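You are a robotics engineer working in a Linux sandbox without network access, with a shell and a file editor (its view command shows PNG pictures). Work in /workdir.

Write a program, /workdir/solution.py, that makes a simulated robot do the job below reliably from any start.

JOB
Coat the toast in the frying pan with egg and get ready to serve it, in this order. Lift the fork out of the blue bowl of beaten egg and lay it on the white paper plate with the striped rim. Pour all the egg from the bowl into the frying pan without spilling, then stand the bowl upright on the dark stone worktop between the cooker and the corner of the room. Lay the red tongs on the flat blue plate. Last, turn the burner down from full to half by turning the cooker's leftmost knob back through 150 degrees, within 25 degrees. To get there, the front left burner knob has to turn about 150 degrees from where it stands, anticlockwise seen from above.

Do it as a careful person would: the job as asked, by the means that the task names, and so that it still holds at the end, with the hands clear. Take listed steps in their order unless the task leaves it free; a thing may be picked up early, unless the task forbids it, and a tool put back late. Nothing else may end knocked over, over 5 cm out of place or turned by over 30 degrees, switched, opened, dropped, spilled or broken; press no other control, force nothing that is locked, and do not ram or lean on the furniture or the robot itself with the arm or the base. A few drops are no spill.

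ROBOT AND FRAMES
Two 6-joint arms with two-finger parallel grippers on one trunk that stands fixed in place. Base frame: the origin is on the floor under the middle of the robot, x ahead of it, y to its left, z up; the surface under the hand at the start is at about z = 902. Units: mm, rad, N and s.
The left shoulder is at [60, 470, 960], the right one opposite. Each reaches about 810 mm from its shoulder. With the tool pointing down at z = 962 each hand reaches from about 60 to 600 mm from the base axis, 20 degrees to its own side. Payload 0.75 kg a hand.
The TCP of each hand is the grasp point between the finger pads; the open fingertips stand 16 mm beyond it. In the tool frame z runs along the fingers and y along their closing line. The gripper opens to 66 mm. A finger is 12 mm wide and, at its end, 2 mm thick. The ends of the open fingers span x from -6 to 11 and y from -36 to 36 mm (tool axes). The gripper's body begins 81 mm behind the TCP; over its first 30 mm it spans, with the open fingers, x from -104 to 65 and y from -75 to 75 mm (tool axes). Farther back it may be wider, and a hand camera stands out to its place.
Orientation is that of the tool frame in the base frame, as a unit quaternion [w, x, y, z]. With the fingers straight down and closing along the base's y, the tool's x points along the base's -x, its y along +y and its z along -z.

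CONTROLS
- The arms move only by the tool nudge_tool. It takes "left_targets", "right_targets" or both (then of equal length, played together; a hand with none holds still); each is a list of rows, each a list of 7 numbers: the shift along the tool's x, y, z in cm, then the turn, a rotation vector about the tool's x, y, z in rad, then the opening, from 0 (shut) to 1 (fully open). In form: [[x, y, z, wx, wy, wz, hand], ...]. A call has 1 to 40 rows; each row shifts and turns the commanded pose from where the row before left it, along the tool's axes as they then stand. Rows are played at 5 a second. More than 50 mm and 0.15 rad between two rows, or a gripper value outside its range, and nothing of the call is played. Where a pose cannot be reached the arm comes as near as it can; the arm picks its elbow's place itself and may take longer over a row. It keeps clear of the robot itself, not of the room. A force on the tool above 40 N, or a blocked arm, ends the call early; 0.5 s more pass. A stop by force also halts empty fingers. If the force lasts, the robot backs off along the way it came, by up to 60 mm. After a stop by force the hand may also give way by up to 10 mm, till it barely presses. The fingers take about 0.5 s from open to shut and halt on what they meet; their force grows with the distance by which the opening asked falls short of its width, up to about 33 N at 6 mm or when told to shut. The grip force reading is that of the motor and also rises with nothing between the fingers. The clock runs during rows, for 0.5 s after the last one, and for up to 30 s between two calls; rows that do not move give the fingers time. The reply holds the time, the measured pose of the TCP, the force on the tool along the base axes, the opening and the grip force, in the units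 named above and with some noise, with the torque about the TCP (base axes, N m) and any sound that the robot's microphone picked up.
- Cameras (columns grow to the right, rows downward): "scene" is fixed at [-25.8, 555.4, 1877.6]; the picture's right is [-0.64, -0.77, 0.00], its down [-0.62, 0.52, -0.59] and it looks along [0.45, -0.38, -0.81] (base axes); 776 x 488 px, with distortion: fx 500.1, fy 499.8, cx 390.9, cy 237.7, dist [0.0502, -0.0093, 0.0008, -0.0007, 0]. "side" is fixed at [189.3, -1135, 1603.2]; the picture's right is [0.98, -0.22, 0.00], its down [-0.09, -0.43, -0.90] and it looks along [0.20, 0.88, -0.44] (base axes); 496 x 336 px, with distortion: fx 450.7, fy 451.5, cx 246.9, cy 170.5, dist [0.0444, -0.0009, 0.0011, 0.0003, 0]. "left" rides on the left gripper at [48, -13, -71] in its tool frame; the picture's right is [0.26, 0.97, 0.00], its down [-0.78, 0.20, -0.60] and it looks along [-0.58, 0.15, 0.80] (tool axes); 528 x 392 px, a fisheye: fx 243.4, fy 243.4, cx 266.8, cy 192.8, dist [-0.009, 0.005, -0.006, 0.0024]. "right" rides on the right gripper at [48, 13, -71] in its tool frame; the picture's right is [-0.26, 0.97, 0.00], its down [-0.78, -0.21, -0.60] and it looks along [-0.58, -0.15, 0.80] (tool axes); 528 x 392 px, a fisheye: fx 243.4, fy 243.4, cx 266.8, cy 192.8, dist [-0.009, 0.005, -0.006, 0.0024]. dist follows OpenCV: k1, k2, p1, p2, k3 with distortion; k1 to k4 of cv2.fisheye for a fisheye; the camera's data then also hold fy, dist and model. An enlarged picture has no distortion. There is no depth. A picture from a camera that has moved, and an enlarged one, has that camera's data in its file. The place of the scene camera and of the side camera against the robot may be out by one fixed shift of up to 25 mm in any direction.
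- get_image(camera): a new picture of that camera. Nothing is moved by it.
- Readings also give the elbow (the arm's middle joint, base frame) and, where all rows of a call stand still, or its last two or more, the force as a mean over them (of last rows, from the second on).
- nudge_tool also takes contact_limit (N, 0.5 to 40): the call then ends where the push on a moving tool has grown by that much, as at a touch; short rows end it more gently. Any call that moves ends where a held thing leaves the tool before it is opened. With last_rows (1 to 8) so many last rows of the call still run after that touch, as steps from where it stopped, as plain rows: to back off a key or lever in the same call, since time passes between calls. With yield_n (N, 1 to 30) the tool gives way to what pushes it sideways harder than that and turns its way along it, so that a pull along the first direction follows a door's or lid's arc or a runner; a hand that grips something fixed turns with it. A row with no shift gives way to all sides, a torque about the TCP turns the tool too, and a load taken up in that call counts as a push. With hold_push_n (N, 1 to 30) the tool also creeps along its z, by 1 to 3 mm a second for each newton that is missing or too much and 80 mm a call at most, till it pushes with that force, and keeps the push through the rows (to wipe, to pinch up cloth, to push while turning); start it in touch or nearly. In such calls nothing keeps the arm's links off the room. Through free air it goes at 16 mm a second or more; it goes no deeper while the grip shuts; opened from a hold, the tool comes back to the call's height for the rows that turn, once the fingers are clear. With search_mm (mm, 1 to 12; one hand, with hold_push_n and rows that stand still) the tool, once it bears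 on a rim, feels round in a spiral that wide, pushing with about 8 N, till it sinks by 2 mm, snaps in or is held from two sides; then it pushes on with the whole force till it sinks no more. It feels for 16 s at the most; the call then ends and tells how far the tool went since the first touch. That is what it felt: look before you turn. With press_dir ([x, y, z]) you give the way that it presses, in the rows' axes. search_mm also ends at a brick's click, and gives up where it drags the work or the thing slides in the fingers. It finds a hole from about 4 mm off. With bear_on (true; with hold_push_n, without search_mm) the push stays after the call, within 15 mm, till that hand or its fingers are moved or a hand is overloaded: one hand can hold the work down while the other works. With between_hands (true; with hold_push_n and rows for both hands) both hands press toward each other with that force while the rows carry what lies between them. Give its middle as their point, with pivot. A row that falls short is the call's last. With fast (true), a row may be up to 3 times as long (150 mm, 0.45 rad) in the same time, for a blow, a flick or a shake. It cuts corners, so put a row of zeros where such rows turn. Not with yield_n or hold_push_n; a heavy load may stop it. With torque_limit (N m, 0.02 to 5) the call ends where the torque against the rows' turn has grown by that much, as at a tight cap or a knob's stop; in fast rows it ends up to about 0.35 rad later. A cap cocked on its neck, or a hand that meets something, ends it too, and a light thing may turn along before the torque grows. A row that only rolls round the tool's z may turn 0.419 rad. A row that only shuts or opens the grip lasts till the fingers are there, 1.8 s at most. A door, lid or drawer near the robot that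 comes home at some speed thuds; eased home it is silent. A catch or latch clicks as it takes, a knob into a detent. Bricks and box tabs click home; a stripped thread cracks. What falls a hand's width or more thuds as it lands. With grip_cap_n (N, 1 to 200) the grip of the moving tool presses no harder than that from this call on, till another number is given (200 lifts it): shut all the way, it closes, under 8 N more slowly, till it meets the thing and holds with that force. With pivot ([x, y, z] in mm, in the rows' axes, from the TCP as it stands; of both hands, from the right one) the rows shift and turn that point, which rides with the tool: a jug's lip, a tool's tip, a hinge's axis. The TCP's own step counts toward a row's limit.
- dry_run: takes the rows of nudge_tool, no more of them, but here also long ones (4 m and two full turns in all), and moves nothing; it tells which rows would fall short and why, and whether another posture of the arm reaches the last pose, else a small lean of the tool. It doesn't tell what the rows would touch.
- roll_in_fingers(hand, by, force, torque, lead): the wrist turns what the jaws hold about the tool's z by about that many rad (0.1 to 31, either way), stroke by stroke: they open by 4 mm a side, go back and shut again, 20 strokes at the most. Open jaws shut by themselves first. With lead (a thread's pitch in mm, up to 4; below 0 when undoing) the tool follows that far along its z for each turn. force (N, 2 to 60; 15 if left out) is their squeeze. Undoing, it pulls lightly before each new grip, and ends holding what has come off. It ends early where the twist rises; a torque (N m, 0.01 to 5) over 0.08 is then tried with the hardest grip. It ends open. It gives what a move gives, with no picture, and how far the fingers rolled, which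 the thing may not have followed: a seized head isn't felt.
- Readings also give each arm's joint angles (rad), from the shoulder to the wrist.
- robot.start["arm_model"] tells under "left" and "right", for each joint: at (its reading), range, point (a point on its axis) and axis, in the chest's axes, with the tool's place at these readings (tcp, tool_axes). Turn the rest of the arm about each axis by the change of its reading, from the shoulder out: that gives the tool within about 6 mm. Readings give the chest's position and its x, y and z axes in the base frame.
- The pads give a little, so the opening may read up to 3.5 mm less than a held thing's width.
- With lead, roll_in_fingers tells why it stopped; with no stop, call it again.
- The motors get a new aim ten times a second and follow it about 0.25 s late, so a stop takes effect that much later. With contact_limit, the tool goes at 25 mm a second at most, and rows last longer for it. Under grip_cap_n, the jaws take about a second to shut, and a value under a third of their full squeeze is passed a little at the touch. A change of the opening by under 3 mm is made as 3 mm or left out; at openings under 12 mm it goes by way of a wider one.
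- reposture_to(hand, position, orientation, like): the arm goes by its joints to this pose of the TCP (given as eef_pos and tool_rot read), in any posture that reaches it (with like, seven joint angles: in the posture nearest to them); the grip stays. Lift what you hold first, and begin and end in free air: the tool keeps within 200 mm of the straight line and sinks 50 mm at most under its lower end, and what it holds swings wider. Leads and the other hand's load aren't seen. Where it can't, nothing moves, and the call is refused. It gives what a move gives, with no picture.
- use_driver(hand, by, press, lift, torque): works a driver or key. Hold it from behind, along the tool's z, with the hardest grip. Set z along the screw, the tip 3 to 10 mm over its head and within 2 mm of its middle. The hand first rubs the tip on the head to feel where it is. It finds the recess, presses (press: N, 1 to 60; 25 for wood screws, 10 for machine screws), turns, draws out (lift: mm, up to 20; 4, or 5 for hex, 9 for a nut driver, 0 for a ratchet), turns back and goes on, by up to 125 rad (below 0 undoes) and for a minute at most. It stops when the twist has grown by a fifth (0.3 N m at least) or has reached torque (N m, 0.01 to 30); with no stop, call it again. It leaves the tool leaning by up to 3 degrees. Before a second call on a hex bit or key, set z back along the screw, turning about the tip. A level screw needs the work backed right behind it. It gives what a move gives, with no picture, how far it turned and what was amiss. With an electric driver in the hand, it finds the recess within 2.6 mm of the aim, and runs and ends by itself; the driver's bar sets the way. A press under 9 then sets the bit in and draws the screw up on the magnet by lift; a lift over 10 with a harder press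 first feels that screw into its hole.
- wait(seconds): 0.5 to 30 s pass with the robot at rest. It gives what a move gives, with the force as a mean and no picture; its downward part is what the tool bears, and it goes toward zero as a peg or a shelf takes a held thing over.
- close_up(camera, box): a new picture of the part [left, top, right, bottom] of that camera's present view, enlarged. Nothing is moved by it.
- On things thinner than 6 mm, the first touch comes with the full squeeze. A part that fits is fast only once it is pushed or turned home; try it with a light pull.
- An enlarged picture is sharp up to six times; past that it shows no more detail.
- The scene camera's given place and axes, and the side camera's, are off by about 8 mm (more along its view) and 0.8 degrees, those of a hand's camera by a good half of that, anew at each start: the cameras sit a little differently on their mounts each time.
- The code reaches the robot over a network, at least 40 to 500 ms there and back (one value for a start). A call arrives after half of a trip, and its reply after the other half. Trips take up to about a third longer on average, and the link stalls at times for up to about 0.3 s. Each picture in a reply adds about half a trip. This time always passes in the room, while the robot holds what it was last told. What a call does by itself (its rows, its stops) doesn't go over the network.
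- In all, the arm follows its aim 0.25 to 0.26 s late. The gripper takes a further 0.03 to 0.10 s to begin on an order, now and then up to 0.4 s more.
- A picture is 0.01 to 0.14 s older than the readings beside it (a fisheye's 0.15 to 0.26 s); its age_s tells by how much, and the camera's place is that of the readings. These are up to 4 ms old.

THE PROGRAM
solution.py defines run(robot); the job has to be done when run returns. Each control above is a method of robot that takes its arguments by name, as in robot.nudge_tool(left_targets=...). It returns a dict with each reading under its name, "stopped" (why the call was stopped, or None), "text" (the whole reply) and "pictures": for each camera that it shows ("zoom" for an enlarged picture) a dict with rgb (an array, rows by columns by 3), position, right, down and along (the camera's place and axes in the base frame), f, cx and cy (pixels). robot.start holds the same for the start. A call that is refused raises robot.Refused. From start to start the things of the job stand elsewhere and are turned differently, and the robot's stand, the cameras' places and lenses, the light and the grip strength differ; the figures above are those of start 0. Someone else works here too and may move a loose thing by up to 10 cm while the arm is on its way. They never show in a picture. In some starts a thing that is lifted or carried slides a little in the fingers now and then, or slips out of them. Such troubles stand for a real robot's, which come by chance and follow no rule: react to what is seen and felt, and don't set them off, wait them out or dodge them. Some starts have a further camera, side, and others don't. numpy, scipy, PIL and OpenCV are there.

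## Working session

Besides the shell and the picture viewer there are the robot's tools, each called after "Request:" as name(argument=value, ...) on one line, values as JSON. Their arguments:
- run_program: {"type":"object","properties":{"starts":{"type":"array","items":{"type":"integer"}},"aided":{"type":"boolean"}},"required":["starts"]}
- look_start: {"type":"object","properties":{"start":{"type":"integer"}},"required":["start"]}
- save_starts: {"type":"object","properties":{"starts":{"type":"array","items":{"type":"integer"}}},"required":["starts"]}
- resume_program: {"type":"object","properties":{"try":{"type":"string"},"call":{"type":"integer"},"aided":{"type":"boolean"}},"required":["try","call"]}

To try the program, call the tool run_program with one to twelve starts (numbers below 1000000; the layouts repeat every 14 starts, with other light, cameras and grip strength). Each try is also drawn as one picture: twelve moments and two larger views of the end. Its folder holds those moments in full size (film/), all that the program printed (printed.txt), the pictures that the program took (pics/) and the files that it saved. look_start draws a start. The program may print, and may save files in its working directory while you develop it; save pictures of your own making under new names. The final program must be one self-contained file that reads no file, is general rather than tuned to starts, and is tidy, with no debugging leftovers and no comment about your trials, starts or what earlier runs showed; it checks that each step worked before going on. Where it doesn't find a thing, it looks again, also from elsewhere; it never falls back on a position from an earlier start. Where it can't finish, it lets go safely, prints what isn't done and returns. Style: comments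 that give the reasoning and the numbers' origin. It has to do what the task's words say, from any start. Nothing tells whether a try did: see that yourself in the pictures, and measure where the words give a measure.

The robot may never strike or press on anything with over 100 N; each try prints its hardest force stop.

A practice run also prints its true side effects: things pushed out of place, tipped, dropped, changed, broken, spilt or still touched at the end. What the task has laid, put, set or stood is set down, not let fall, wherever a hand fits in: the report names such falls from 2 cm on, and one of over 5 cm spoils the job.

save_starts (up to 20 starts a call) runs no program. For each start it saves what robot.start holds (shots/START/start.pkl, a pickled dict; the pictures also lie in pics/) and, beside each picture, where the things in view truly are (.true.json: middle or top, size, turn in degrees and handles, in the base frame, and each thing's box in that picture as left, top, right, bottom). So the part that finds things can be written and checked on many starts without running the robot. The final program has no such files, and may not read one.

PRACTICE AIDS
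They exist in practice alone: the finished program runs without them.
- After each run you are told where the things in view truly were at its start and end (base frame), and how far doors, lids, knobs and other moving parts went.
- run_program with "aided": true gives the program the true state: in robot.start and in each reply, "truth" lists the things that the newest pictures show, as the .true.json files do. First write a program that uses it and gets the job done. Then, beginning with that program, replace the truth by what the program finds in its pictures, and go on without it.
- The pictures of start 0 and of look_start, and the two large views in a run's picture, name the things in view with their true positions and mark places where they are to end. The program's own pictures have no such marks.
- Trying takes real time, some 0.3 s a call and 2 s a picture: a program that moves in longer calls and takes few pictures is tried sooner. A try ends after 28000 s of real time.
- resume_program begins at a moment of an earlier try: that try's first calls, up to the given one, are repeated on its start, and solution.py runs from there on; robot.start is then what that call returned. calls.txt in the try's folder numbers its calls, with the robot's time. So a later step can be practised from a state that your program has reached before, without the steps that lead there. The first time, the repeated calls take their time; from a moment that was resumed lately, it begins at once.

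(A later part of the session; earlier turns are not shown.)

```bash
cd /workdir && ls dev && wc -l dev/*.py && cat dev/p0_dev.py && cat dev/ed.py
```

```text
base0.py
build.py
cam.py
ed.py
fitq.py
forkset.py
lint.py
load.py
load0.py
main.py
mont.py
p0_dev.py
p1_core.py
p2_arm.py
p3_see.py
p4_plan.py
p5_move.py
plantest.py
poses.py
resume.py
sfm.py
show.py
story.sh
x1.py
x2.py
x3.py
x4.py
    66 dev/base0.py
     6 dev/build.py
    25 dev/cam.py
     8 dev/ed.py
    27 dev/fitq.py
    19 dev/forkset.py
    13 dev/lint.py
    34 dev/load.py
    22 dev/load0.py
   433 dev/main.py
    12 dev/mont.py
    12 dev/p0_dev.py
   399 dev/p1_core.py
   114 dev/p2_arm.py
   457 dev/p3_see.py
   287 dev/p4_plan.py
   139 dev/p5_move.py
    51 dev/plantest.py
     9 dev/poses.py
    22 dev/resume.py
    59 dev/sfm.py
     8 dev/show.py
    30 dev/x1.py
    31 dev/x2.py
    35 dev/x3.py
   444 dev/x4.py
  2762 total
import re, pickle, time, traceback  #DEV
np.set_printoptions(precision=1,suppress=True,linewidth=200,legacy='1.25')  #DEV
_TR=[]  #DEV
def TRACE(*a):  #DEV
    _TR.append(' '.join(map(str,a)))  #DEV
KEPT=[]; MOVES=[]; NOTES={}; T0=time.time(); DRY=False; DROP=False  #DEV
def KEEP(view,side): KEPT.append(view); TRACE(f'   view {len(KEPT)-1} {side} wall={time.time()-T0:.0f}')  #DEV
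def LOG(arm,rows,options,free=False):  #DEV
    r=arm.reply; p,R=arm.pose; F=np.array(r[arm.side+'_ft_force']); MOVES.append((arm.side,arm.chain.inverse(*arm.told),arm.chain.inverse(*arm.read),F,r[arm.side+'_wrist_torque'],len(rows),arm.way.copy(),free,arm.chain.readings(*arm.goal),bool(arm.held),r['t'],r['stopped']))  #DEV
    TRACE(f"   t={r['t']:.1f} wall={time.time()-T0:.0f} {arm.side[0]} n={len(rows)} {options or ''} p={p.round(0)} off={(p-arm.goal[0]).round(1)} rot={np.degrees(rotvec(R@arm.goal[1].T))} m={arm.chain.margin(p,R):.0f} F={F.round(0)} w={arm.width} g={r[arm.side+'_gripper_force']}", r['stopped'] or '', *[f'{k}={v}' for k,v in r.items() if 'sound' in k or 'hear' in k or 'short' in k])  #DEV
def DUMP(**k): open('trace.txt','w').write('\n'.join(_TR)); pickle.dump(dict(views=[dict(v.__dict__,layers={},chain=v.chain and (v.chain.mirror,v.chain.errors)) for v in KEPT],moves=MOVES,notes=NOTES,**k),open('log.pkl','wb'))  #DEV
def SAY(*a): TRACE('  >',re.sub(r'(\.\d{3})\d+',r'\1',' '.join(map(str,a)).replace('Thing(at=array','(').replace('array','')))  #DEV
def sub(p,*pairs):
    s=open(p).read()
    for a,b in pairs:
        assert s.count(a)==1,(p,a,s.count(a)); s=s.replace(a,b)
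    open(p,'w').write(s)
def block(p,a,b,new):
    s=open(p).read(); i=s.index(a); j=s.index(b,i+1); open(p,'w').write(s[:i]+new+s[j:])
P1,P2,P3,P4,P5,M=['dev/'+f for f in 'p1_core.py p2_arm.py p3_see.py p4_plan.py p5_move.py main.py'.split()]
```

```bash
cd /workdir && cat dev/main.py | sed -n 1,330p
```

```text
# ---------------------------------------------------------------- taking and putting down

def take(arm, pose, held, in_place):
    """From HOVER above: come down on a thing, shut the fingers and lift it a little. Says whether it came along.

    Twice on the way, last with the fingertips just above it, in_place(view) tells whether it is still there. If the
    fingers land on something all the same, the soft joints leave the hand hanging above its aim.
    """
    if not in_place(arm.look()):
        return False
    arm.opening = held.opening
    arm.move([raised(pose, 35)], speed=80)
    arm.settle()
    if in_place(arm.look()) and not arm.follow([pose], speed=50, free=False) and arm.pose[0][2] < pose[0][2] + 9:
        arm.settle()
        arm.grip(0.0, rows=3)
        if held.widths[0] < arm.width < held.widths[1]:
            held.taken_at, arm.held = pose, held
            arm.move([raised(pose, 20)], speed=40)
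            return True
        arm.grip(held.opening, rows=2)
    SAY('TAKE FAILED')  #DEV
    arm.move([raised(pose, HOVER)], speed=80)
    return False


def put_down(arm, pose, opening):
    """Lower the held thing until it rests, with the tool at about this pose; let go, rise, and tell where."""
    arm.move([raised(pose, 15)], speed=70)
    arm.settle()
    # The aim lies 5 mm too deep, so that the thing surely rests; the soft joints make some 7 N of that.
    arm.follow([raised(pose, -5)], speed=25, free=False)
    arm.check_grip()
    where, arm.held = arm.load[0], None
    arm.grip(opening, rows=2)
    arm.move([raised(pose, HOVER)], speed=80)
    return where


def seek_fork(arm, room, near, fallen):
    """Find the fork as it usually lies, in the bowl or on its plate; or, if it has fallen, wherever and however."""
    def spot(view, near):
        if level_gap(near, room.paper.at) < level_gap(near, room.bowl.at):
            room.paper = find_paper_plate(view, room.top, room.paper.at, 130) or room.paper
            return find_fork(view, room, at_height(room.paper.at, room.top + 17), 40)
        room.bowl = find_bowl(view, room.top, room.bowl.at, 130) or room.bowl
        return find_fork(view, room, at_height(room.bowl.at, room.top + FORK_H), 49)

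    if not fallen:
        with suppress(Failed):
            return look_for(arm, room, "fork", spot, near, 190)
    arm.opening, views = FULL_OPEN, []
    for earlier in room.first_views:
        travel(arm, room, earlier.tool, speed=200, spin=0.7)
        views.append(arm.look())
    room.bowl = best_of(find_bowl(view, room.top, room.bowl.at, 130) for view in views) or room.bowl
    room.paper = best_of(find_paper_plate(view, room.top, room.paper.at, 130) for view in views) or room.paper
    fork = find_fallen_fork(views, room, near)
    SAY('fallen fork', near, fork, find_fallen_fork.debug[1:], [t for t in views[-1].truth or [] if 'fork' in str(t)])  #DEV
    if not fork:
        return look_for(arm, room, "fork", spot, near, 190)
    fork.kind = FALLEN_FORK
    if not fork.propped:
        # On its back its handle lies on the ground, so the fingertips go right down; a dish's floor adds 5 mm.
        in_dish = min(level_gap(fork.at, dish.at) for dish in (room.bowl, room.paper)) < PAPER_R
        fork.at[2], fork.pitch = room.top + 10 + 5 * in_dish, 0.0
    return fork


def seek_tongs(arm, room, near, fallen):
    """Find the tongs on their plate, or else on the cooker; fallen or not, they lie flat."""
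    def spot(view, near):
        tongs = None
        if level_gap(near, room.plate.at) < 150:
            room.plate = find_blue_plate(view, room.top, room.plate.at, 130) or room.plate
            tongs = find_tongs(view, at_height(room.plate.at, room.top + TONGS_H + TONGS_UP), 60)
        return tongs or find_tongs(view, at_height(near, room.top + TONGS_H), 160)

    return look_for(arm, room, "tongs", spot, near, 270)


# The long things.
# height: of the gripped part above the worktop. grips: along them from the middle, the first at their balance.
# depth: from the TCP down to the gripped part. opening and release: 9 mm a side more than their width there.
# widths: between which the shut fingers read when they hold them.
# on_plate: their pose there, from the plate's middle. The tongs span their plate's rim. The fork would slide off
# its plate's slope, so it lies with the tines on the floor and the handle on the rim.
FORK = SimpleNamespace(
    name="fork", seek=seek_fork, find=find_fork, plate="paper", find_plate=find_paper_plate,
    height=FORK_H, grips=[0], depth=5.0, opening=30.0, release=30.0, widths=(1, 24),
    on_plate=(np.array([-17.0, 0, 6]), Ry(rad(4))),
    points=np.array([[u, s * np.interp(u, *FORK_SHAPE), -28] for u in range(-68, 69, 17) for s in (-1, 1)]))
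# A fallen fork is found less exactly, and its middle may be on the bowl's rim.
FALLEN_FORK = SimpleNamespace(**{**vars(FORK), "find": None, "grips": [0, -15, 15, -30, 30], "opening": 42.0})
TONGS = SimpleNamespace(
    name="tongs", seek=seek_tongs, find=lambda view, room, *where: find_tongs(view, *where),
    plate="plate", find_plate=find_blue_plate,
    height=TONGS_H, grips=[-30, -55, -80], depth=8.0, opening=58.0, release=58.0, widths=(7, 40),
    on_plate=(TONGS_UP * UP, np.eye(3)), points=box_points(range(-140, 141, 40), (-25, 25), [-15]))


def pick_up(arm, room, kind, thing):
    """Take a long thing, unless it is no longer where it was seen; says whether it did."""
    def in_place(view):
        if not kind.find:  # one picture can't tell; the fingers' opening will
            return True
        now = kind.find(view, room, thing.at, 30, thing.yaw)
        SAY('in place', now)  #DEV
        # The fingers hide one end, so these pictures tell the place across the thing better than along it.
        return now and abs((now.at - thing.at) @ level(thing.yaw + np.pi / 2)) < 7

    grip = best_grip(arm, room, kind, thing, getattr(room, kind.plate))
    SAY('grip', grip[0])  #DEV
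    pose = compose(lying(thing), grip)
    travel(arm, room, raised(pose, HOVER), gap=25)
    return take(arm, pose, Thing(grip=grip, points=kind.points, opening=kind.opening, widths=kind.widths), in_place)


def put_on_plate(arm, room, kind):
    """Carry the held thing over its plate, follow the plate if that was moved, and lay it down. Returns where."""
    grip = arm.held.grip
    for _ in range(4):
        plate = getattr(room, kind.plate)
        cost, pose = best_lay(arm, room, kind, grip, plate, arm.load)
        SAY('lay', cost, pose and np.degrees(heading(pose[1][:, 0])))  #DEV
        if cost == np.inf:
            break
        travel(arm, room, raised(compose(pose, grip), 50), gap=25)
        seen = kind.find_plate(arm.look(), room.top, plate.at, 130) or look_past_load(arm, room, kind, plate)
        SAY('plate', seen)  #DEV
        if not seen:
            break
        setattr(room, kind.plate, seen)
        if level_gap(seen.at, plate.at) < 20:
            pose = compose((pose[0] + at_height(seen.at - plate.at, 0), pose[1]), grip)
            return put_down(arm, pose, kind.release)
    return put_back(arm, room)  # to be taken anew, with a grip that suits the plate's new place


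def look_past_load(arm, room, kind, plate):
    """The shut fingers hide much of the picture, so look from higher up with the plate well to one side of them."""
    p, R = arm.pose
    for side in (-1, 1):
        travel(arm, room, drawn_in(arm, (plate.at - R @ [-25, 90 * side, 190], R)))
        seen = kind.find_plate(arm.look(), room.top, plate.at, 150)
        SAY('plate from above', seen)  #DEV
        if seen:
            break
    travel(arm, room, (p, R), gap=25)
    return seen


def put_back(arm, room):
    travel(arm, room, raised(arm.held.taken_at, HOVER), gap=25, speed=80, spin=0.3)
    return put_down(arm, arm.held.taken_at, arm.held.opening)


def lay_on_plate(arm, room, kind, near):
    """Take the thing and lay it on its plate, again if need be, until it is seen to lie there."""
    laid = fallen = False  # what has merely fallen onto the plate is taken up and set down properly
    for tries_left in range(7, -1, -1):
        thing = kind.seek(arm, room, near, fallen)
        if laid and level_gap(thing.at, getattr(room, kind.plate).at) < 48:  # about half the plate's radius
            return
        if not tries_left:
            raise Failed(f"the {kind.name} won't stay on the plate")
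        near = thing.at
        try:
            if pick_up(arm, room, thing.kind or kind, thing):
                near, laid, fallen = at_height(put_on_plate(arm, room, thing.kind or kind), near[2]), True, False
        except Slipped as slip:
            near, laid, fallen = at_height(slip.args[0], near[2]), False, True
            SAY('slipped', near)  #DEV


# ---------------------------------------------------------------- the steps

def survey(left, right, room):
    """Calibrate both arms and find the things, each in the pictures of the arm that is to work there."""
    for arm in left, right:
        if DROP == 'fork' and arm is right: break  #DEV
        views = get_bearings(arm, room)
        ahead = np.array([520, -200 * arm.chain.mirror, 0])  # the middle of what the arm reaches

        def sight(name, find):
            return first_sight(arm, room, views, name, lambda view: find(view, room.top, ahead, 480))

        if arm is left:
            room.bowl = sight("bowl", find_bowl)
            room.top = room.bowl.at[2] - BOWL_H
            room.paper, room.pan = sight("paper plate", find_paper_plate), sight("pan", find_pan)
            room.first_views, room.first_paper = views[:len(ROUND)], room.paper
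            room.butter = best_of(find_butter(view, room.paper) for view in views)
            SAY('butter', room.butter)  #DEV
            room.handle = first_sight(arm, room, views, "pan's handle", lambda view: find_handle([view], room.pan))
            look_at_knob(arm, room)
            park(arm, room)
        else:
            room.plate = sight("blue plate", find_blue_plate)
            room.tongs = first_sight(arm, room, views, "tongs",
                                     lambda view: find_tongs(view, at_height(room.plate.at, room.top + TONGS_H), 280))


def find_bowl_again(arm, room):
    room.bowl = look_for(arm, room, "bowl", lambda view, near: find_bowl(view, room.top, near, 150), room.bowl.at, 200)


def lay_fork(left, right, room):
    find_bowl_again(left, room)
    room.top = room.bowl.at[2] - BOWL_H
    lay_on_plate(left, room, FORK, at_height(room.bowl.at, room.top + FORK_H))


def lift_bowl(arm, room):
    def in_place(view):
        now = bowl_roughly(view, room.top, room.bowl.at, 40)
        SAY('bowl now', now)  #DEV
        return now is not None and level_gap(now, room.bowl.at) < 13

    for _ in range(5):
        find_bowl_again(arm, room)
        yaw, grip = best_rim_grip(arm, room)
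        pose, ears = compose((room.bowl.at, Rz(yaw)), grip), room.bowl.ears - yaw
        travel(arm, room, raised(pose, HOVER), gap=25)
        held = Thing(grip=grip, points=bowl_points(ears), ears=ears, opening=36.0, widths=(1.5, 9))
        if take(arm, pose, held, in_place):
            room.bowl = None
            return
    raise Failed("the bowl can't be gripped")


def watch_pan(arm, room, aside=0.0):
    """Put the right camera where it sees the pan and what is held over it, with the hand 250 mm from both."""
    travel(arm, room, viewpoint(arm, room.pan.at + 40 * UP, 350, rad(25) + aside, rad(40)))
    return arm.look()


def check_seat(arm):
    """See how the bowl sits in the fingers, and take that as the grip. Says whether it has turned there."""
    grip = seat_of_bowl(arm.look(), arm.held.grip)
    SAY('seat', grip is not None, getattr(seat_of_bowl, 'debug', None))  #DEV
    turned = grip is not None and apart(grip, arm.held.grip)[1] > rad(4)  # the fit is good to about 2 degrees
    if turned:
        arm.held.grip = grip
    return turned


def carry_to_pan(left, right, room):
    """Bring the bowl level to where the pour starts, until neither the pan nor the grip is seen to have changed."""
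    check_seat(left)
    for aside in 0.0, 0.0, -0.4, 0.3, 0.0:
        held, bowl = left.held, left.load
        cost, pour = best_pour(left, room, held.grip, held.ears, pours_for(left, room, held.grip),
                               (at_height(bowl[0], room.top + BOWL_H + HOVER), Rz(heading(bowl[1][:, 0]))))
        SAY('pour', cost, pour and (np.degrees(pour[:2]), pour[2]))  #DEV
        if cost == np.inf:
            return None
        start = pour_pose(left, room, held.grip, held.points, pour, 0.0)[0]
        travel(left, room, compose(start, held.grip), gap=24, speed=70, spin=0.3)  # slowly: the egg mustn't slop
        left.settle(5)
        view = watch_pan(right, room, aside) if aside else right.look()
        turned, pan = check_seat(left), find_pan(view, room.top, room.pan.at, 130)
        SAY('pan', pan)  #DEV
        if pan and level_gap(pan.at, room.pan.at) > 15:
            room.pan, room.handle = pan, find_handle([view], pan, room.handle) or room.handle
        elif pan and not turned:
            return pour
    raise Failed("the pan is not to be seen")


def tip_bowl(arm, room, pour):
    """Tip the bowl about its lip, let it run out, and tip it back."""
    def poses(tilts):
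        return [compose(pour_pose(arm, room, arm.held.grip, arm.held.points, pour, tilt)[0], arm.held.grip)
                for tilt in tilts]

    tilts = np.linspace(0, LAST_TILT, 19)
    if DRY: tilts = tilts / 12  #DEV
    # In stages, so that the joints' lag and the bowl's seat are learned afresh; the slow pace keeps the stream thin.
    for stage in np.array_split(tilts[1:], 5):
        arm.move(poses(stage), speed=60, spin=0.16, rest=0)
        check_seat(arm)
    arm.move(poses(tilts[-1:]), speed=60, spin=0.16, rest=10)
    arm.move(poses(tilts[-2::-2]), speed=100, spin=0.5)
    check_seat(arm)


def find_pan_again(arm, room):
    room.pan = look_for(arm, room, "pan", lambda view, near: find_pan(view, room.top, near, 150), room.pan.at, 280)


def agree_on_pan(left, right, room):
    """Both cameras look at the pan; what they differ by is how far the right arm's frame is off from the left's."""
    for aside in 0.0, -0.4, 0.3:
        find_pan_again(left, room)
        view = watch_pan(right, room, aside)
        pan = find_pan(view, room.top, room.pan.at, 150)
        SAY('right sees pan', pan)  #DEV
        if pan and norm(pan.at - room.pan.at) < 25:
            right.chain.shift = right.chain.shift + room.pan.at - pan.at
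            room.handle = find_handle([view], pan, room.handle) or room.handle
            return
    raise Failed("the cameras don't agree on the pan")


def bowl_near(room, place):
    room.bowl = Thing(at=at_height(place, room.top + BOWL_H), ears=0.0)


def pour_egg(left, right, room):
    """Pour until the bowl's floor is seen bare and the pan's floor yellow round the toast."""
    agree_on_pan(left, right, room)
    for _ in range(4):
        try:
            if not left.held:
                lift_bowl(left, room)
            pour = carry_to_pan(left, right, room)
            if not pour:  # the pan was moved to where this grip doesn't reach
                stand_bowl(left, right, room)
                continue
            tip_bowl(left, room, pour)
        except Slipped as slip:
            bowl_near(room, slip.args[0])
            continue
        in_bowl = egg_share(left.look(), compose(left.load, (-50 * UP, np.eye(3))), 0, 76)
        in_pan = egg_share(right.look(), (at_height(room.pan.at, room.top + 12), np.eye(3)), 74, 94)
        SAY('egg', in_bowl, in_pan)  #DEV
        if DRY: return  #DEV
```

```bash
cd /workdir && sed -n 330,440p dev/main.py; cat dev/p2_arm.py; cat dev/p5_move.py
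```

```text
        if DRY: return  #DEV
        if in_bowl < 0.1 and in_pan > 0.2:
            return
    raise Failed("the egg isn't all in the pan")


def stand_bowl(left, right, room):
    """Stand the bowl on the worktop, again if need be, until its rim is seen there, level and at its height."""
    for _ in range(3):
        try:
            if not left.held:
                lift_bowl(left, room)
            pose = compose(best_stand(left, room), left.held.grip)
            SAY('stand', compose(pose, invert(left.held.grip))[0])  #DEV
            travel(left, room, raised(pose, 50), gap=24, speed=90, spin=0.4)
            if check_seat(left):
                pose = compose(best_stand(left, room), left.held.grip)
                travel(left, room, raised(pose, 50), gap=24, speed=90, spin=0.4)
            bowl_near(room, put_down(left, pose, left.held.opening))
        except Slipped as slip:
            bowl_near(room, slip.args[0])
        find_bowl_again(left, room)
        if room.bowl.at[1] > room.knob.at[1] + STONE_FROM + FOOT_R and abs(room.bowl.at[2] - room.top - BOWL_H) < 10:
            return
    raise Failed("the bowl doesn't stand on the worktop")


def lay_tongs(left, right, room):
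    lay_on_plate(right, room, TONGS, room.tongs.at)
    park(right, room)


def turn_knob(left, right, room):
    """Turn the knob by 150 degrees, and correct until its pointer is seen within 12 of that."""
    find_pan_again(left, room)  # its handle is close to the knob
    look_at_knob(left, room)
    target = room.knob.pointer + rad(150)
    for _ in range(4):
        poses = best_turn(left, room, wrap(target - room.knob.pointer))
        travel(left, room, poses[0], gap=20)
        left.opening = KNOB_OPENING
        left.move(poses[2:3], speed=60)
        left.settle()
        # A fingertip may come to rest on the knob's round base; the turn then keeps to that depth.
        left.follow(poses[3:4], speed=40, free=False)
        short = max(0.0, (poses[3][0] - left.pose[0]) @ poses[3][1][:, 2])
        SAY('short', short)  #DEV
        left.grip(0.0, rows=3)
        if 8 < left.width < 24:  # else the fingers have missed the bar, or hold the round base
            left.follow([backed(pose, short) for pose in poses[4:-3]], spin=0.5, free=False)
            way_out = [backed(left.pose, back) for back in (25, 100)]
        else:
            way_out = poses[2::-1]
        left.grip(KNOB_OPENING, rows=2)
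        left.move(way_out, speed=80)
        look_at_knob(left, room)
        if abs(wrap(target - room.knob.pointer)) < rad(12):
            return
    if abs(wrap(target - room.knob.pointer)) > rad(20):
        raise Failed("the knob doesn't follow the fingers")


STEPS = [("finding the things", survey), ("laying the fork on the paper plate", lay_fork),
         ("pouring the egg into the pan", pour_egg), ("standing the bowl on the worktop", stand_bowl),
         ("laying the tongs on the blue plate", lay_tongs), ("turning the burner down", turn_knob)]


def let_go(arm, room):
    """Put back whatever the hand still holds, and take the hand out of the way."""
    if arm.held:
        put_back(arm, room)
    if room.handle:
        park(arm, room)


def run(robot):
    left, right, room = Arm(robot, "left"), Arm(robot, "right"), Room()
    troubles = Failed, Slipped, robot.Refused, ValueError, cv2.error  # the last two: a fit on a hopeless picture
    for number, (name, step) in enumerate(STEPS):
        try:
            SAY('STEP', name)  #DEV
            step(left, right, room)
            if DROP and step is lay_fork: return DROP == 'fork' or lay_tongs(left, right, room)  #DEV
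        except troubles as trouble:
            print(f"Stopped while {name}: {trouble}.")
            print("Not done:", "; ".join(name for name, _ in STEPS[number:]))
            break
    for arm in left, right:
        try:
            let_go(arm, room)
        except troubles as trouble:
            print(f"The {arm.side} hand could not be taken clear: {trouble}")
_play = Arm.play; _dropped = set()  #DEV
def _drop_play(arm, rows, **k):  #DEV
    if DROP and arm.held and not hasattr(arm.held, 'ears') and arm.side not in _dropped and len(rows) > 8:  #DEV
        _dropped.add(arm.side); n = 2 + int(4 * (abs(arm.robot.start['left_ft_force'][0] * 7.3 + arm.robot.start['right_ft_force'][2] * 3.1 + arm.chain.mirror * .2) % 1))  #DEV
        _play(arm, rows[:n] + [r[:6] + [0.3 + 0.4 * (arm.side == 'right')] for r in rows[n:n + 2]], **k); _play(arm, [STILL + [0.0]] * 3); SAY('DROP', n, arm.load[0]); return 'dropped'  #DEV
    return _play(arm, rows, **k)  #DEV
Arm.play = _drop_play  #DEV
_run = run  #DEV
def run(robot):  #DEV
    try: _run(robot)  #DEV
    except Exception: traceback.print_exc()  #DEV
    finally: DUMP()  #DEV


# ---------------------------------------------------------------- the arms

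FULL_OPEN = 66.0
STILL = [0.0] * 6


class Arm:
    """Moves one hand by true poses and keeps track of the pose that it was last told."""

    def __init__(self, robot, side):
        self.robot, self.side = robot, side
        self.chain = Chain(side, robot.start["arm_model"][side], robot.start["chest position"])
        self.reply = robot.start
        self.told = self.read
        self.goal = self.pose
        self.opening = FULL_OPEN
        self.held = None  # what the fingers hold: its points, the tool's pose in its frame, where it was taken
        self.way = np.zeros(6, int)  # 1 where a joint's reading last went up
        self.lag = np.zeros((2, 6))  # by that way and by joint

    @property
    def read(self):
        w, x, y, z = self.reply[self.side + "_tool_rot"]
        return np.array(self.reply[self.side + "_eef_pos"], float), Rotation.from_quat([x, y, z, w]).as_matrix()

    @property
    def pose(self):
        return self.chain.true_pose(*self.read)

    @property
    def width(self):
        return self.reply[self.side + "_width"]

    @property
    def load(self):
        """The pose of the held thing."""
        return compose(self.pose, invert(self.held.grip))

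    def play(self, rows, **options):
        self.reply = self.robot.nudge_tool(**{self.side + "_targets": rows}, **options)
        return self.reply["stopped"]

    def follow(self, poses, speed=150.0, spin=0.6, rest=1, free=True, **options):
        """Go through true poses in straight lines, at mm/s and rad/s. Returns why it was stopped, or None.

        Friction makes each joint stop short, by an amount that depends on which way it last turned. That lag is
        added to its aim, and learned anew from every move that is free of contact.
        """
        start, told, rows = self.pose, self.told, []
        turned_at, joints, hand = self.chain.inverse(*self.read), np.arange(6), self.opening / FULL_OPEN
        for pose in poses:
            n = int(np.ceil(5 * max(*apart(start, pose) / [speed, spin], 0.01)))
            for k in range(1, n + 1):
                q = self.chain.readings(*between(start, pose, k / n))
                moves = np.abs(q - turned_at) > 0.003
                self.way, turned_at = np.where(moves, q > turned_at, self.way), np.where(moves, q, turned_at)
                aim = self.chain.forward(q + self.lag[self.way, joints])[:2]
                shift, twist = told[1].T @ (aim[0] - told[0]), rotvec(told[1].T @ aim[1])
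                parts = int(max(norm(shift) / 49, norm(twist) / 0.148)) + 1  # a row's limits
                for j in range(parts):
                    rows.append(np.r_[turn(-twist * j / parts) @ shift / parts / 10, twist / parts, hand])
                told = aim
            start = pose
        rows = [row.tolist() for row in rows] + [STILL + [hand]] * rest
        self.goal = poses[-1]
        for k in range(0, len(rows), 40):
            stopped = self.play(rows[k:k + 40], **options)
            if stopped:
                LOG(self, rows, options)  #DEV
                self.told = self.read
                return stopped
        self.told = told
        LOG(self, rows, options, free)  #DEV
        if free:
            lag = self.chain.inverse(*told) - self.chain.inverse(*self.read)
            self.lag[self.way, joints] = np.clip(lag, -0.09, 0.09)
        return None

    def move(self, poses, **pace):
        """Follow poses through free air. Friction alone can read as a push, so a stop is given two more tries."""
        for _ in range(3):
            stopped = self.follow(poses, **pace)
            if stopped and self.held:  # if the load has left, the fingers need a moment to show it
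                self.grip(0.0, rows=2)
            self.check_grip()
            if not stopped:
                return
            poses = poses[np.argmin([apart(self.pose, pose) @ [1, 200] for pose in poses]):]
        raise Failed(f"the {self.side} arm is held up: {stopped}")

    def settle(self, within=3.0):
        """Aim at the goal again until the TCP is within so many mm of it."""
        for _ in range(2):
            if norm(self.goal[0] - self.pose[0]) > within:
                self.move([self.goal], speed=60)

    def grip(self, opening, rows=1):
        self.opening = opening
        self.play([STILL + [opening / FULL_OPEN]] * rows)
        LOG(self, [0] * rows, {})  #DEV

    def check_grip(self):
        if self.held and self.width < 1.0:  # the thinnest thing held, the bowl's wall, reads over 2
            last, self.held = self.load[0], None
            self.follow([raised(self.pose, 40)])  # clear of it before the fingers open
            raise Slipped(last)

    def look(self):
        reply = self.robot.get_image(camera=self.side)
        view = View(reply["pictures"][self.side], self.chain, self.read, self.width)
        view.truth = reply.get('truth'); KEEP(view, self.side)  #DEV
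        return view


# ---------------------------------------------------------------- getting about and looking

def travel(arm, room, goal, gap=35.0, **pace):
    """Go to a pose, lifting on the way as far as it takes for the hand and its load to pass over everything."""
    stops, path, lifts = [arm.pose, goal], [], []
    if arm.chain.way_margin(*stops) == -np.inf:  # the last joint has to go the long way round
        if arm.held:
            raise Failed("the wrist can't get there without tipping its load")
        stops.insert(1, arm.chain.forward(np.mean([arm.chain.readings(*pose) for pose in stops], axis=0))[:2])
    for a, b in zip(stops, stops[1:]):
        n = int(max(apart(a, b) / [29, 0.115])) + 1  # about a row at the usual pace
        path += [between(a, b, k / n) for k in range(n + 1)]
    for k, pose in enumerate(path):
        points = np.vstack([hand_points(arm, pose), finger_points(pose, arm.opening)])
        if arm.held:
            points = np.vstack([points, placed(compose(pose, invert(arm.held.grip)), arm.held.points)])
        back = np.array([-lack(room.from_wall(points), 10), 0, 0])
        path[k] = pose[0] + back, pose[1]
        lifts.append(max(0.0, room.rise(points + back, gap)))
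    path = [drawn_in(arm, raised(pose, lift)) for pose, lift in zip(path, ndimage.maximum_filter1d(lifts, 3))]
    arm.move(path + [goal], **pace)


def drawn_in(arm, pose):
    """The pose, drawn in level towards the shoulder where the arm would be within 20 mm of straight."""
    w = pose[0] - HAND * pose[1][:, 2] - arm.chain.shoulder
    excess = norm(w[:2]) - np.sqrt(max((UPPER_LEN + FOREARM - 20) ** 2 - w[2] ** 2, 1e4))
    return pose[0] - max(0.0, excess) * unit(at_height(w, 0)), pose[1]


# The left hand's round (the right one's is its mirror image): place above the surface, and yaw, lean and the
# lean's heading in degrees. It stays 200 mm up, and turns and leans every way so that each joint's error shows.
ROUND = [((330, 130, 230), (0, 0, 0)), ((400, 90, 230), (-20, 20, -20)), ((470, 60, 210), (-40, 35, -40)),
         ((440, 170, 220), (-10, 40, -85)), ((450, 260, 210), (-60, 0, 0)), ((460, 270, 200), (0, 0, 0)),
         ((450, 300, 220), (55, 10, 0)), ((480, 330, 190), (-10, 40, -10)), ((440, 430, 220), (10, 35, 70)),
         ((480, 520, 210), (10, 10, 10)), ((380, 400, 250), (0, 0, 0))]
ROUND_SHIFTS = [(0, 0, 0), (-30, 20, 20), (-30, -20, 0)]  # for further rounds; higher up the wrist is at its limit
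GAZE = unit([-0.31, 0.0, 0.95])  # in the tool's axes: where the camera sees most beside and between the fingers


def look_round(arm, room, shift):
    views, m = [], -arm.chain.mirror
    for (x, y, z), (yaw, lean, lean_to) in ROUND:
        place = np.array([x, m * y, room.top + z]) + shift
        arm.move([(place, tool_down(m * rad(yaw), rad(lean), m * rad(lean_to)))], speed=200, spin=0.7)
        views.append(arm.look())
    return views


def get_bearings(arm, room):
    """Calibrate an arm on a round of pictures, and on further rounds if too few points of the room fit."""
    views = []
    for shift in ROUND_SHIFTS:
        views += look_round(arm, room, shift)
        fitting = calibrate(arm.chain, views)
        SAY(arm.side, fitting, np.degrees(arm.chain.errors[:6]).round(2).tolist(), arm.chain.errors[6:9])  #DEV
        if (fitting >= 12).sum() >= 8 and np.abs(arm.chain.errors[:6]).max() < rad(12):
            return views
        arm.chain.adopt(np.zeros(12))
        for view in views:
            view.place()
    raise Failed(f"the {arm.side} camera's pictures don't fit together")


def best_of(sightings):
    return max(filter(None, sightings), key=lambda thing: thing.score, default=None)


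def first_sight(arm, room, views, name, find):
    """The best sighting of a thing in the pictures of a round; further rounds are added until there is one."""
    fresh = views
    for shift in ROUND_SHIFTS[1:] + [None]:
        thing = best_of(map(find, fresh))
        if thing:
            SAY(name, thing)  #DEV
            return thing
        if shift:
            fresh = look_round(arm, room, shift)
            views += fresh
    raise Failed(f"the {name} is not to be seen")


def viewpoint(arm, target, distance, aside=0.0, lean=0.0):
    """A pose that shows the target from a distance, facing aside from straight out; it leans as the reach asks."""
    facing = heading(target - arm.chain.shoulder) + aside
    camera = np.array([48.0, 13 * arm.chain.mirror, -71.0])
    for lean in np.arange(lean, rad(70), rad(5)):
        R = tool_down(facing, lean, facing)
        pose = target - R @ (camera + distance * GAZE), R
        if arm.chain.margin(*pose) > 35:
            break
    return drawn_in(arm, pose)


def look_for(arm, room, name, find, near, distance):
    """Find a thing again near where it was: from straight on, from both sides, and at last on a whole round.

    find gets a picture and the place to search round. A thing that turns up over 40 mm away was seen from the side,
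    and less exactly, so the hand goes over it and looks again, up to twice.
    """
    arm.opening, misses, sightings = FULL_OPEN, 0, 0
    while True:
        farther, aside = [(0, 0.0), (50, 0.7), (50, -0.7)][misses]
        travel(arm, room, viewpoint(arm, near, distance + farther, aside))
        thing = find(arm.look(), near)
        SAY(name, thing, find_fork.all if name == 'fork' else '')  #DEV
        if thing and (level_gap(thing.at, near) < 40 or sightings >= 2):
            return thing
        if not thing and misses == 2:
            if sightings > 2:
                raise Failed(f"the {name} is not to be seen from close by")
            thing = first_sight(arm, room, [], name, lambda view: find(view, near))
        near, misses, sightings = (thing.at, 0, sightings + 1) if thing else (near, misses + 1, sightings)


def look_at_knob(arm, room):
    """See the knob along its axis, or from beside that where glare or the pan's handle hides its marks."""
    arm.opening = FULL_OPEN
    # The knobs are on the cooker's front, a hand's length nearer than the pan's rim.
    near = room.knob.at if room.knob else at_height(room.pan.at - [PAN_R + 120, -50, 0], room.top - 20)
    for facing, shift in (0, 0), (0, 0), (-35, 0), (35, 0), (0, 120), (0, -120), (-60, 0):
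        aside = rad(facing) - heading(near - arm.chain.shoulder)
        travel(arm, room, viewpoint(arm, near + [0, shift, 0], 260, aside, rad(7)))
        view = arm.look()
        lamp = find_lamp(view, room.top, near, 40 + 200 * (room.knob is None))
        near = lamp.at - PANEL @ MARKS[0] if lamp and not room.knob else near
        knob = find_knob(view, near)
        SAY('knob', lamp, knob and (knob.at, np.degrees(knob.pointer), knob.score), norm(find_knob.debug[0], axis=1))  #DEV
        if knob:
            room.knob, room.handle = knob, find_handle([view], room.pan, room.handle) or room.handle
            return
    raise Failed("the knob is not to be seen")


def park(arm, room):
    arm.opening = FULL_OPEN
    travel(arm, room, (arm.chain.shoulder * [0, 0.8, 0] + [300, 0, room.top + 230], DOWN))
```

```bash
cd /workdir && cat dev/p4_plan.py
```

```text
# ---------------------------------------------------------------- planning round the things

def hand_points(arm, pose):
    """Points that outline the hand behind its fingers, and the forearm; the task's sizes, refined by pictures."""
    side = 13 * arm.chain.mirror
    own = np.vstack([box_points((-15, 6, 28), np.linspace(-76, 76, 9), (-78, -100)),  # the fingers' rail
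                     box_points((45, 66), (side - 16, side + 16), (-70, -95)),  # the camera
                     box_points((-110, -70), (-22, 22), (-98, -140)),  # the bracket opposite it
                     box_points((-35, 35), (-40, 40), (-135, -170, -215))])  # the wrist
    elbow, wrist = arm.chain.forward(arm.chain.readings(*pose))[2:]
    return np.vstack([placed(pose, own), np.linspace(wrist, elbow, 6) - 35 * UP])


def finger_points(pose, opening):
    """Points that outline both fingers, from the tips upwards."""
    sections = np.insert(FINGER, [2, 3], (FINGER[1:3] + FINGER[2:]) / 2, axis=0) + [0, opening / 2, 0]
    return placed(pose, np.concatenate([sections, sections * [1, -1, 1]], 1).reshape(-1, 3))


def lack(value, wanted):
    return max(0.0, wanted - value)


class Room:
    """The worktop's height and where each thing was last seen; None if it wasn't yet, or is in the hand."""

    def __init__(self):
        self.top = 902.0  # the task's figure; the true height is then measured by the rims
        self.bowl = self.paper = self.butter = self.plate = self.tongs = self.pan = self.handle = self.knob = None
        self.first_views = self.first_paper = None  # the left hand's first round, and the paper plate in it

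    def posts(self):
        """Upright cylinders that hold what stands on the worktop: centres, radii, heights."""
        line = handle_line(self.pan, self.handle.yaw, np.linspace(PAN_R, 284, 14))
        posts = [(self.pan.at, PAN_R, PAN_H)] + [(p, 17, p[2] - self.pan.at[2] + PAN_H + 11) for p in line]
        posts += [(plate.at, r, 38) for plate, r in ((self.paper, PAPER_R), (self.plate, PLATE_R)) if plate]
        if self.bowl:
            posts.append((self.bowl.at, BOWL_R, BOWL_H))
            posts += [(self.bowl.at + s * 85 * level(self.bowl.ears), EAR_R - 85, BOWL_H) for s in (-1, 1)]
        return (np.array(column) for column in zip(*posts))

    def rise(self, points, gap):
        """How far the points have to be raised to pass gap mm above and beside all that stands on the worktop."""
        centres, radii, heights = self.posts()
        over = level_gap(points[:, None], centres) < radii + gap
        return (self.top + (over * heights).max(1) + gap - points[:, 2]).max()

    def clearance(self, points, but=None):
        """The points' least distance from the things on the worktop, but for one, and from those along the wall."""
        centres, radii, heights = self.posts()
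        distance = np.hypot((level_gap(points[:, None], centres) - radii).clip(0),
                            (points[:, 2:] - self.top - heights).clip(0))
        if but:
            distance = distance[:, level_gap(centres, but.at) > 0]
        return min(distance.min(), self.from_wall(points))

    def on_bowl_wall(self, points, within):
        """Which points are within so many mm of the middle of the bowl's flaring wall."""
        z = points[..., 2] - self.top
        off = level_gap(points, self.bowl.at) - np.interp(z, [0, BOWL_H], [77, 91])
        return (np.abs(off) < within) & (z < BOWL_H + within)

    def from_wall(self, points):
        """How far the points stay in front of the tall things along the wall, which begin 430 mm behind the knob."""
        return self.knob.at[0] + 430 - points[:, 0].max() if self.knob else np.inf

    def comfort(self, arm, pose, lift=0.0):
        """A cost that grows as the hand nears things or the arm nears its limits, at this pose and lift mm above."""
        spare = min(arm.chain.margin(*pose), arm.chain.margin(*raised(pose, lift)))
        points = hand_points(arm, pose)
        gap = min(self.clearance(points), points[:, 2].min() - self.top)
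        return np.inf if spare < 5 or gap < 10 else 2 * lack(spare, 40) + 2 * lack(gap, 30)


HOVER = 80.0  # above a grip: the fingertips then clear the bowl's rim by 30 mm


def lying(thing):
    return thing.at, Rz(thing.yaw) @ Ry(thing.pitch)


def best_lay(arm, room, kind, grip, plate, now):
    """The cost and the pose of a long thing laid across a plate, at the heading that suits best from pose now."""
    at, best = at_height(plate.at, room.top + kind.height), (np.inf, None)
    for roll in rad([0, -15, 15]):  # rolled about its length it still lies down flat, and the arm reaches farther
        for yaw in rad(np.arange(-180, 180, 15)):
            pose = compose(compose((at, Rz(yaw)), kind.on_plate), (np.zeros(3), turn([roll, 0, 0])))
            points, tool = placed(pose, kind.points), compose(pose, grip)
            cost = 100 * abs(roll) + 6 * abs(wrap(yaw - heading(now[1][:, 0])))
            if plate is room.paper and room.butter:  # the pat is 30 mm square, and soft
                cost += lack(level_gap(points, plate.at + room.butter.offset).min(), 27)
            if cost < best[0]:
                cost += 2 * lack(room.clearance(points, plate), 35) + room.comfort(arm, tool, 50)
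                if cost < best[0] and arm.chain.way_margin(raised(compose(now, grip), 50), raised(tool, 50)) > -20:
                    best = cost, pose
    return best


def best_grip(arm, room, kind, thing, plate):
    """The tool's pose in a long thing's frame: closing across it, and leaned along it as far as the reach asks."""
    options = []
    for lean, flip, grip_at in box_points(rad([0, -12, 12, -24, 24, -36, 36]), (0, np.pi), kind.grips):
        R = tool_down(flip, lean)
        grip = np.array([grip_at, 0, 0]) - kind.depth * R[:, 2], R
        pose = compose(lying(thing), grip)
        cost = 25 * abs(lean) + 3 * abs(arm.chain.readings(*pose)[5]) + 0.3 * abs(grip_at - kind.grips[0])
        cost += 3 * lack(room.clearance(finger_points(pose, kind.opening)[:8]), 10)  # the fingertips
        cost += 10 * room.on_bowl_wall(finger_points(pose, kind.opening), 10).sum()
        if not room.on_bowl_wall(finger_points(pose, 0), 10).any():  # or they would take the bowl
            options.append((cost + room.comfort(arm, pose, HOVER), grip))
    best = np.inf, None
    for cost, grip in sorted(options, key=lambda o: o[0]):
        if cost < best[0]:
            best = min(best, (cost + best_lay(arm, room, kind, grip, plate, lying(thing))[0], grip),
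                       key=lambda b: b[0])
    if best[0] == np.inf:
        raise Failed(f"the {kind.name} or the plate is out of reach")
    return best[1]


LIP_R, WALL_FLARE = 88.0, rad(9)
EAR_FREE = rad(42)  # from an ear's middle, for the fingers and for the stream: its 22 degrees and 30 mm of rim
LAST_TILT = rad(100)  # past 77 degrees the wall slopes down to the lip


BOWL_BODY = np.vstack([r * level(np.arange(0, 2 * np.pi, np.pi / 8)) + z * UP for r, z in BOWL_RINGS])


def bowl_points(ears):
    """The bowl's outline in its own frame, with its ears at this heading."""
    corners = ears + rad([-12, 12, 168, 192])
    return np.vstack([BOWL_BODY, EAR_R * level(corners) - 5 * UP, [[0, 0, -BOWL_H]]])


def rim_grip(lean, flip):
    """The tool astride the wall, 12 mm below the rim, leaned along the wall so that the wrist can stay back."""
    return (np.array([LIP_R - 1, -3 * np.sin(lean), -12]),
            Ry(WALL_FLARE) @ turn([lean, 0, 0]) @ Rz(np.pi / 2 + flip) @ DOWN)


def pour_pose(arm, room, grip, points, pour, tilt):
    """The bowl's pose at a tilt, as low as it may be, and the height of its lip above the worktop.

    pour is the heading of the stream, the lip's place round the rim from the grip, and how far from the pan's
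    middle towards the shoulder the stream lands.
    """
    towards, lip_at, short = pour
    home = unit(at_height(arm.chain.shoulder - room.pan.at, 0))
    # Egg starts to run at about 30 degrees; before that the bowl may stay nearer, where the arm reaches better.
    # The stream carries some 15 mm beyond the lip.
    lip = room.pan.at + home * (short + np.interp(tilt, rad([0, 22]), [55, 0])) - 15 * level(towards)
    tipped = turn(tilt * level(towards + np.pi / 2))
    bowl = at_height(lip, room.top) - tipped @ (LIP_R * level(towards)), tipped @ Rz(towards - lip_at)
    height = max(room.rise(placed(bowl, points), 24),
                 room.rise(hand_points(arm, compose(raised(bowl, 80), grip)) - 80 * UP, 30))
    return raised(bowl, height), height


def pour_cost(arm, room, grip, pour):
    """Low where the arm has reach to spare and the egg falls a short way onto the middle of the toast."""
    spare, gap, fall, points = np.inf, np.inf, 0.0, BOWL_BODY
    for tilt in rad([22, 100, 0, 44, 66, 88]):
        bowl, height = pour_pose(arm, room, grip, points, pour, tilt)
        tool = compose(bowl, grip)
        spare = min(spare, arm.chain.margin(*tool))
        gap = min(gap, room.clearance(np.vstack([placed(bowl, points), hand_points(arm, tool)])))
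        fall = max(fall, height - np.interp(tilt, rad([0, 22, 44, 100]), [200, 130, 105, 120]))
        if spare < 5 or gap < 10 or fall > 50:
            return np.inf
    return 2 * lack(spare, 40) + fall + 0.4 * pour[2]


def pours_for(arm, room, grip):
    """For each place of the lip round the rim, the best pour with this grip, as (cost, pour)."""
    best = []
    for lip_at in rad([-135, -120, -105, -90, -75, 75, 90, 105, 120, 135]):
        # The bowl stays on the pan's left or far side, so that the right camera sees the pan under it.
        rough = [(towards, lip_at, 45.0) for towards in rad(np.arange(-210, -14, 15))]
        cost, pour = min((pour_cost(arm, room, grip, pour), pour) for pour in rough)
        if cost < np.inf:
            best.append(min((pour_cost(arm, room, grip, pour[:2] + (s,)), pour[:2] + (s,)) for s in (0, 15, 30, 45)))
    return best


def best_pour(arm, room, grip, ears, pours, bowl):
    """The cheapest of these pours that misses the ears and to which the bowl can be carried level from its pose."""
    best = np.inf, None
    for cost, pour in sorted(pours):
        if cost < best[0] and abs(wrap(pour[1] - ears, np.pi)) > EAR_FREE:
            start = pour_pose(arm, room, grip, BOWL_BODY, pour, 0.0)[0]
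            spare, angle = arm.chain.way_margin(compose(bowl, grip), compose(start, grip)), apart(bowl, start)[1]
            if spare > 5 and angle < rad(120):
                best = min(best, (cost + 2 * lack(spare, 40) + 8 * angle, pour))
    return best


def best_rim_grip(arm, room):
    """Where round the rim and how to take the bowl so that it can be poured: (heading, grip)."""
    best = np.inf, None, None
    for lean in rad([-40, -30, 30, 40]):
        for flip in (0, np.pi):
            grip = rim_grip(lean, flip)
            bowl, room.bowl = room.bowl, None
            pours = pours_for(arm, room, grip)
            for yaw in rad(np.arange(-180, 180, 10)):
                if abs(wrap(yaw - bowl.ears, np.pi)) > EAR_FREE:
                    pose, room.bowl = (bowl.at, Rz(yaw)), bowl
                    cost = room.comfort(arm, compose(pose, grip), HOVER) + 20 * abs(lean)
                    room.bowl = None
                    if cost < best[0]:
                        cost += best_pour(arm, room, grip, bowl.ears - yaw, pours, raised(pose, HOVER))[0]
                        best = min(best, (cost, yaw, grip), key=lambda b: b[0])
            room.bowl = bowl
    SAY('rim grip', best[0], best[1] is not None and np.degrees(best[1]), best[2] and best[2][0])  #DEV
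    if best[0] == np.inf:
        raise Failed("no grip on the bowl reaches over the pan")
    return best[1:]


STONE_FROM, FOOT_R = 100.0, 78.0  # the stone begins so far left of the knob; the radius of the bowl's foot


def best_stand(arm, room):
    """The pose in which the held bowl is to stand on the worktop.

    The stone's front strip is free up to 350 mm behind the knob. The bowl's foot is kept 25 mm or more inside it.
    """
    best, now = (np.inf, None), arm.load
    for x, y, _ in box_points((190, 215, 240), np.arange(205, 480, 25), [0]):
        for yaw in rad(np.arange(-180, 180, 15)):
            pose = at_height(room.knob.at + [x, y, 0], room.top + BOWL_H), Rz(yaw)
            angle = abs(wrap(yaw - heading(now[1][:, 0])))
            cost = 0.1 * np.hypot(x - 215, y - 230) + 8 * angle
            if cost < best[0] and angle < rad(120):
                gap, tool = room.clearance(placed(pose, arm.held.points)), compose(pose, arm.held.grip)
                if gap > 10 and arm.chain.way_margin(arm.pose, raised(tool, HOVER)) > 0:
                    cost += 2 * lack(gap, 35) + room.comfort(arm, tool, HOVER)
                    best = min(best, (cost, pose), key=lambda b: b[0])
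    if best[0] == np.inf:
        raise Failed("no free place for the bowl is within reach")
    return best[1]


KNOB_OPENING = 34.0  # the bar is 15 mm thick


def astride_bar(knob, R):
    """The tool's pose on the knob's bar, at rotation R in the knob's frame.

    The pads meet the bar 7 mm below its top and the fingertips reach 7 mm farther; less where the tool leans so
    much that a corner of theirs would come within 1 mm of the round base.
    """
    pose = backed(((BAR_H - 7) * UP, R), 9)
    lowest = placed(pose, box_points((-6, 11), (-11, 11), [16]))[:, 2].min()  # the fingertips, shut on the bar
    return compose((knob.at, knob.axes), backed(pose, lack(lowest, BASE_H + 1) / -R[2, 2]))


def best_turn(arm, room, by):
    """The tool's poses for turning the knob's bar by this angle, with the way in before and the way out after.

    The pan's handle may overhang the knob at the height of the fingers' rail. The tool then leans away from it
    and spins about its own axis, while its pads rock on the bar.
    """
    knob, best = room.knob, (np.inf, None)
    line = handle_line(room.pan, room.handle.yaw, np.arange(PAN_R, 290, 3.0))
    handle = cKDTree(np.vstack([line + side * level(room.handle.yaw + np.pi / 2) for side in (-5, 5)]))
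    angles = knob.pointer + np.linspace(0, by, int(abs(by) / rad(12)) + 2)
    for lean, lean_to, flip in box_points(rad([0, 8, 16, 20, 24, 28]), rad(np.arange(0, 360, 20)), (0, np.pi)):
        if 80 * lean > best[0] or (lean_to and not lean):
            continue
        poses = [astride_bar(knob, tool_down(angle + flip, lean, lean_to)) for angle in angles]
        way_in, way_out = ([backed(pose, back) for back in (25, 50, 100)] for pose in (poses[0], poses[-1]))
        poses = way_in[::-1] + poses + way_out
        spare = min(arm.chain.margin(*pose) for pose in poses)
        points = [finger_points(pose, KNOB_OPENING) for pose in poses[:4] + poses[-4:]]
        points += [np.vstack([hand_points(arm, pose), finger_points(pose, 15)]) for pose in poses]
        gap = handle.query(np.vstack(points))[0].min() - 10
        if spare > 5 and gap > 0 and not arm.chain.passes_end(poses):
            cost = 80 * lean + 2 * lack(spare, 30) + 3 * lack(gap, 18)
            if cost < best[0]: NOTES['turn'] = (cost, np.degrees(lean), np.degrees(lean_to), flip, spare, gap)  #DEV
            best = min(best, (cost, poses), key=lambda b: b[0])
    if best[0] == np.inf:
        raise Failed("the pan's handle is in the way of the knob")
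    SAY('turn', np.degrees(by), np.array(NOTES['turn']))  #DEV
    return best[1]
```

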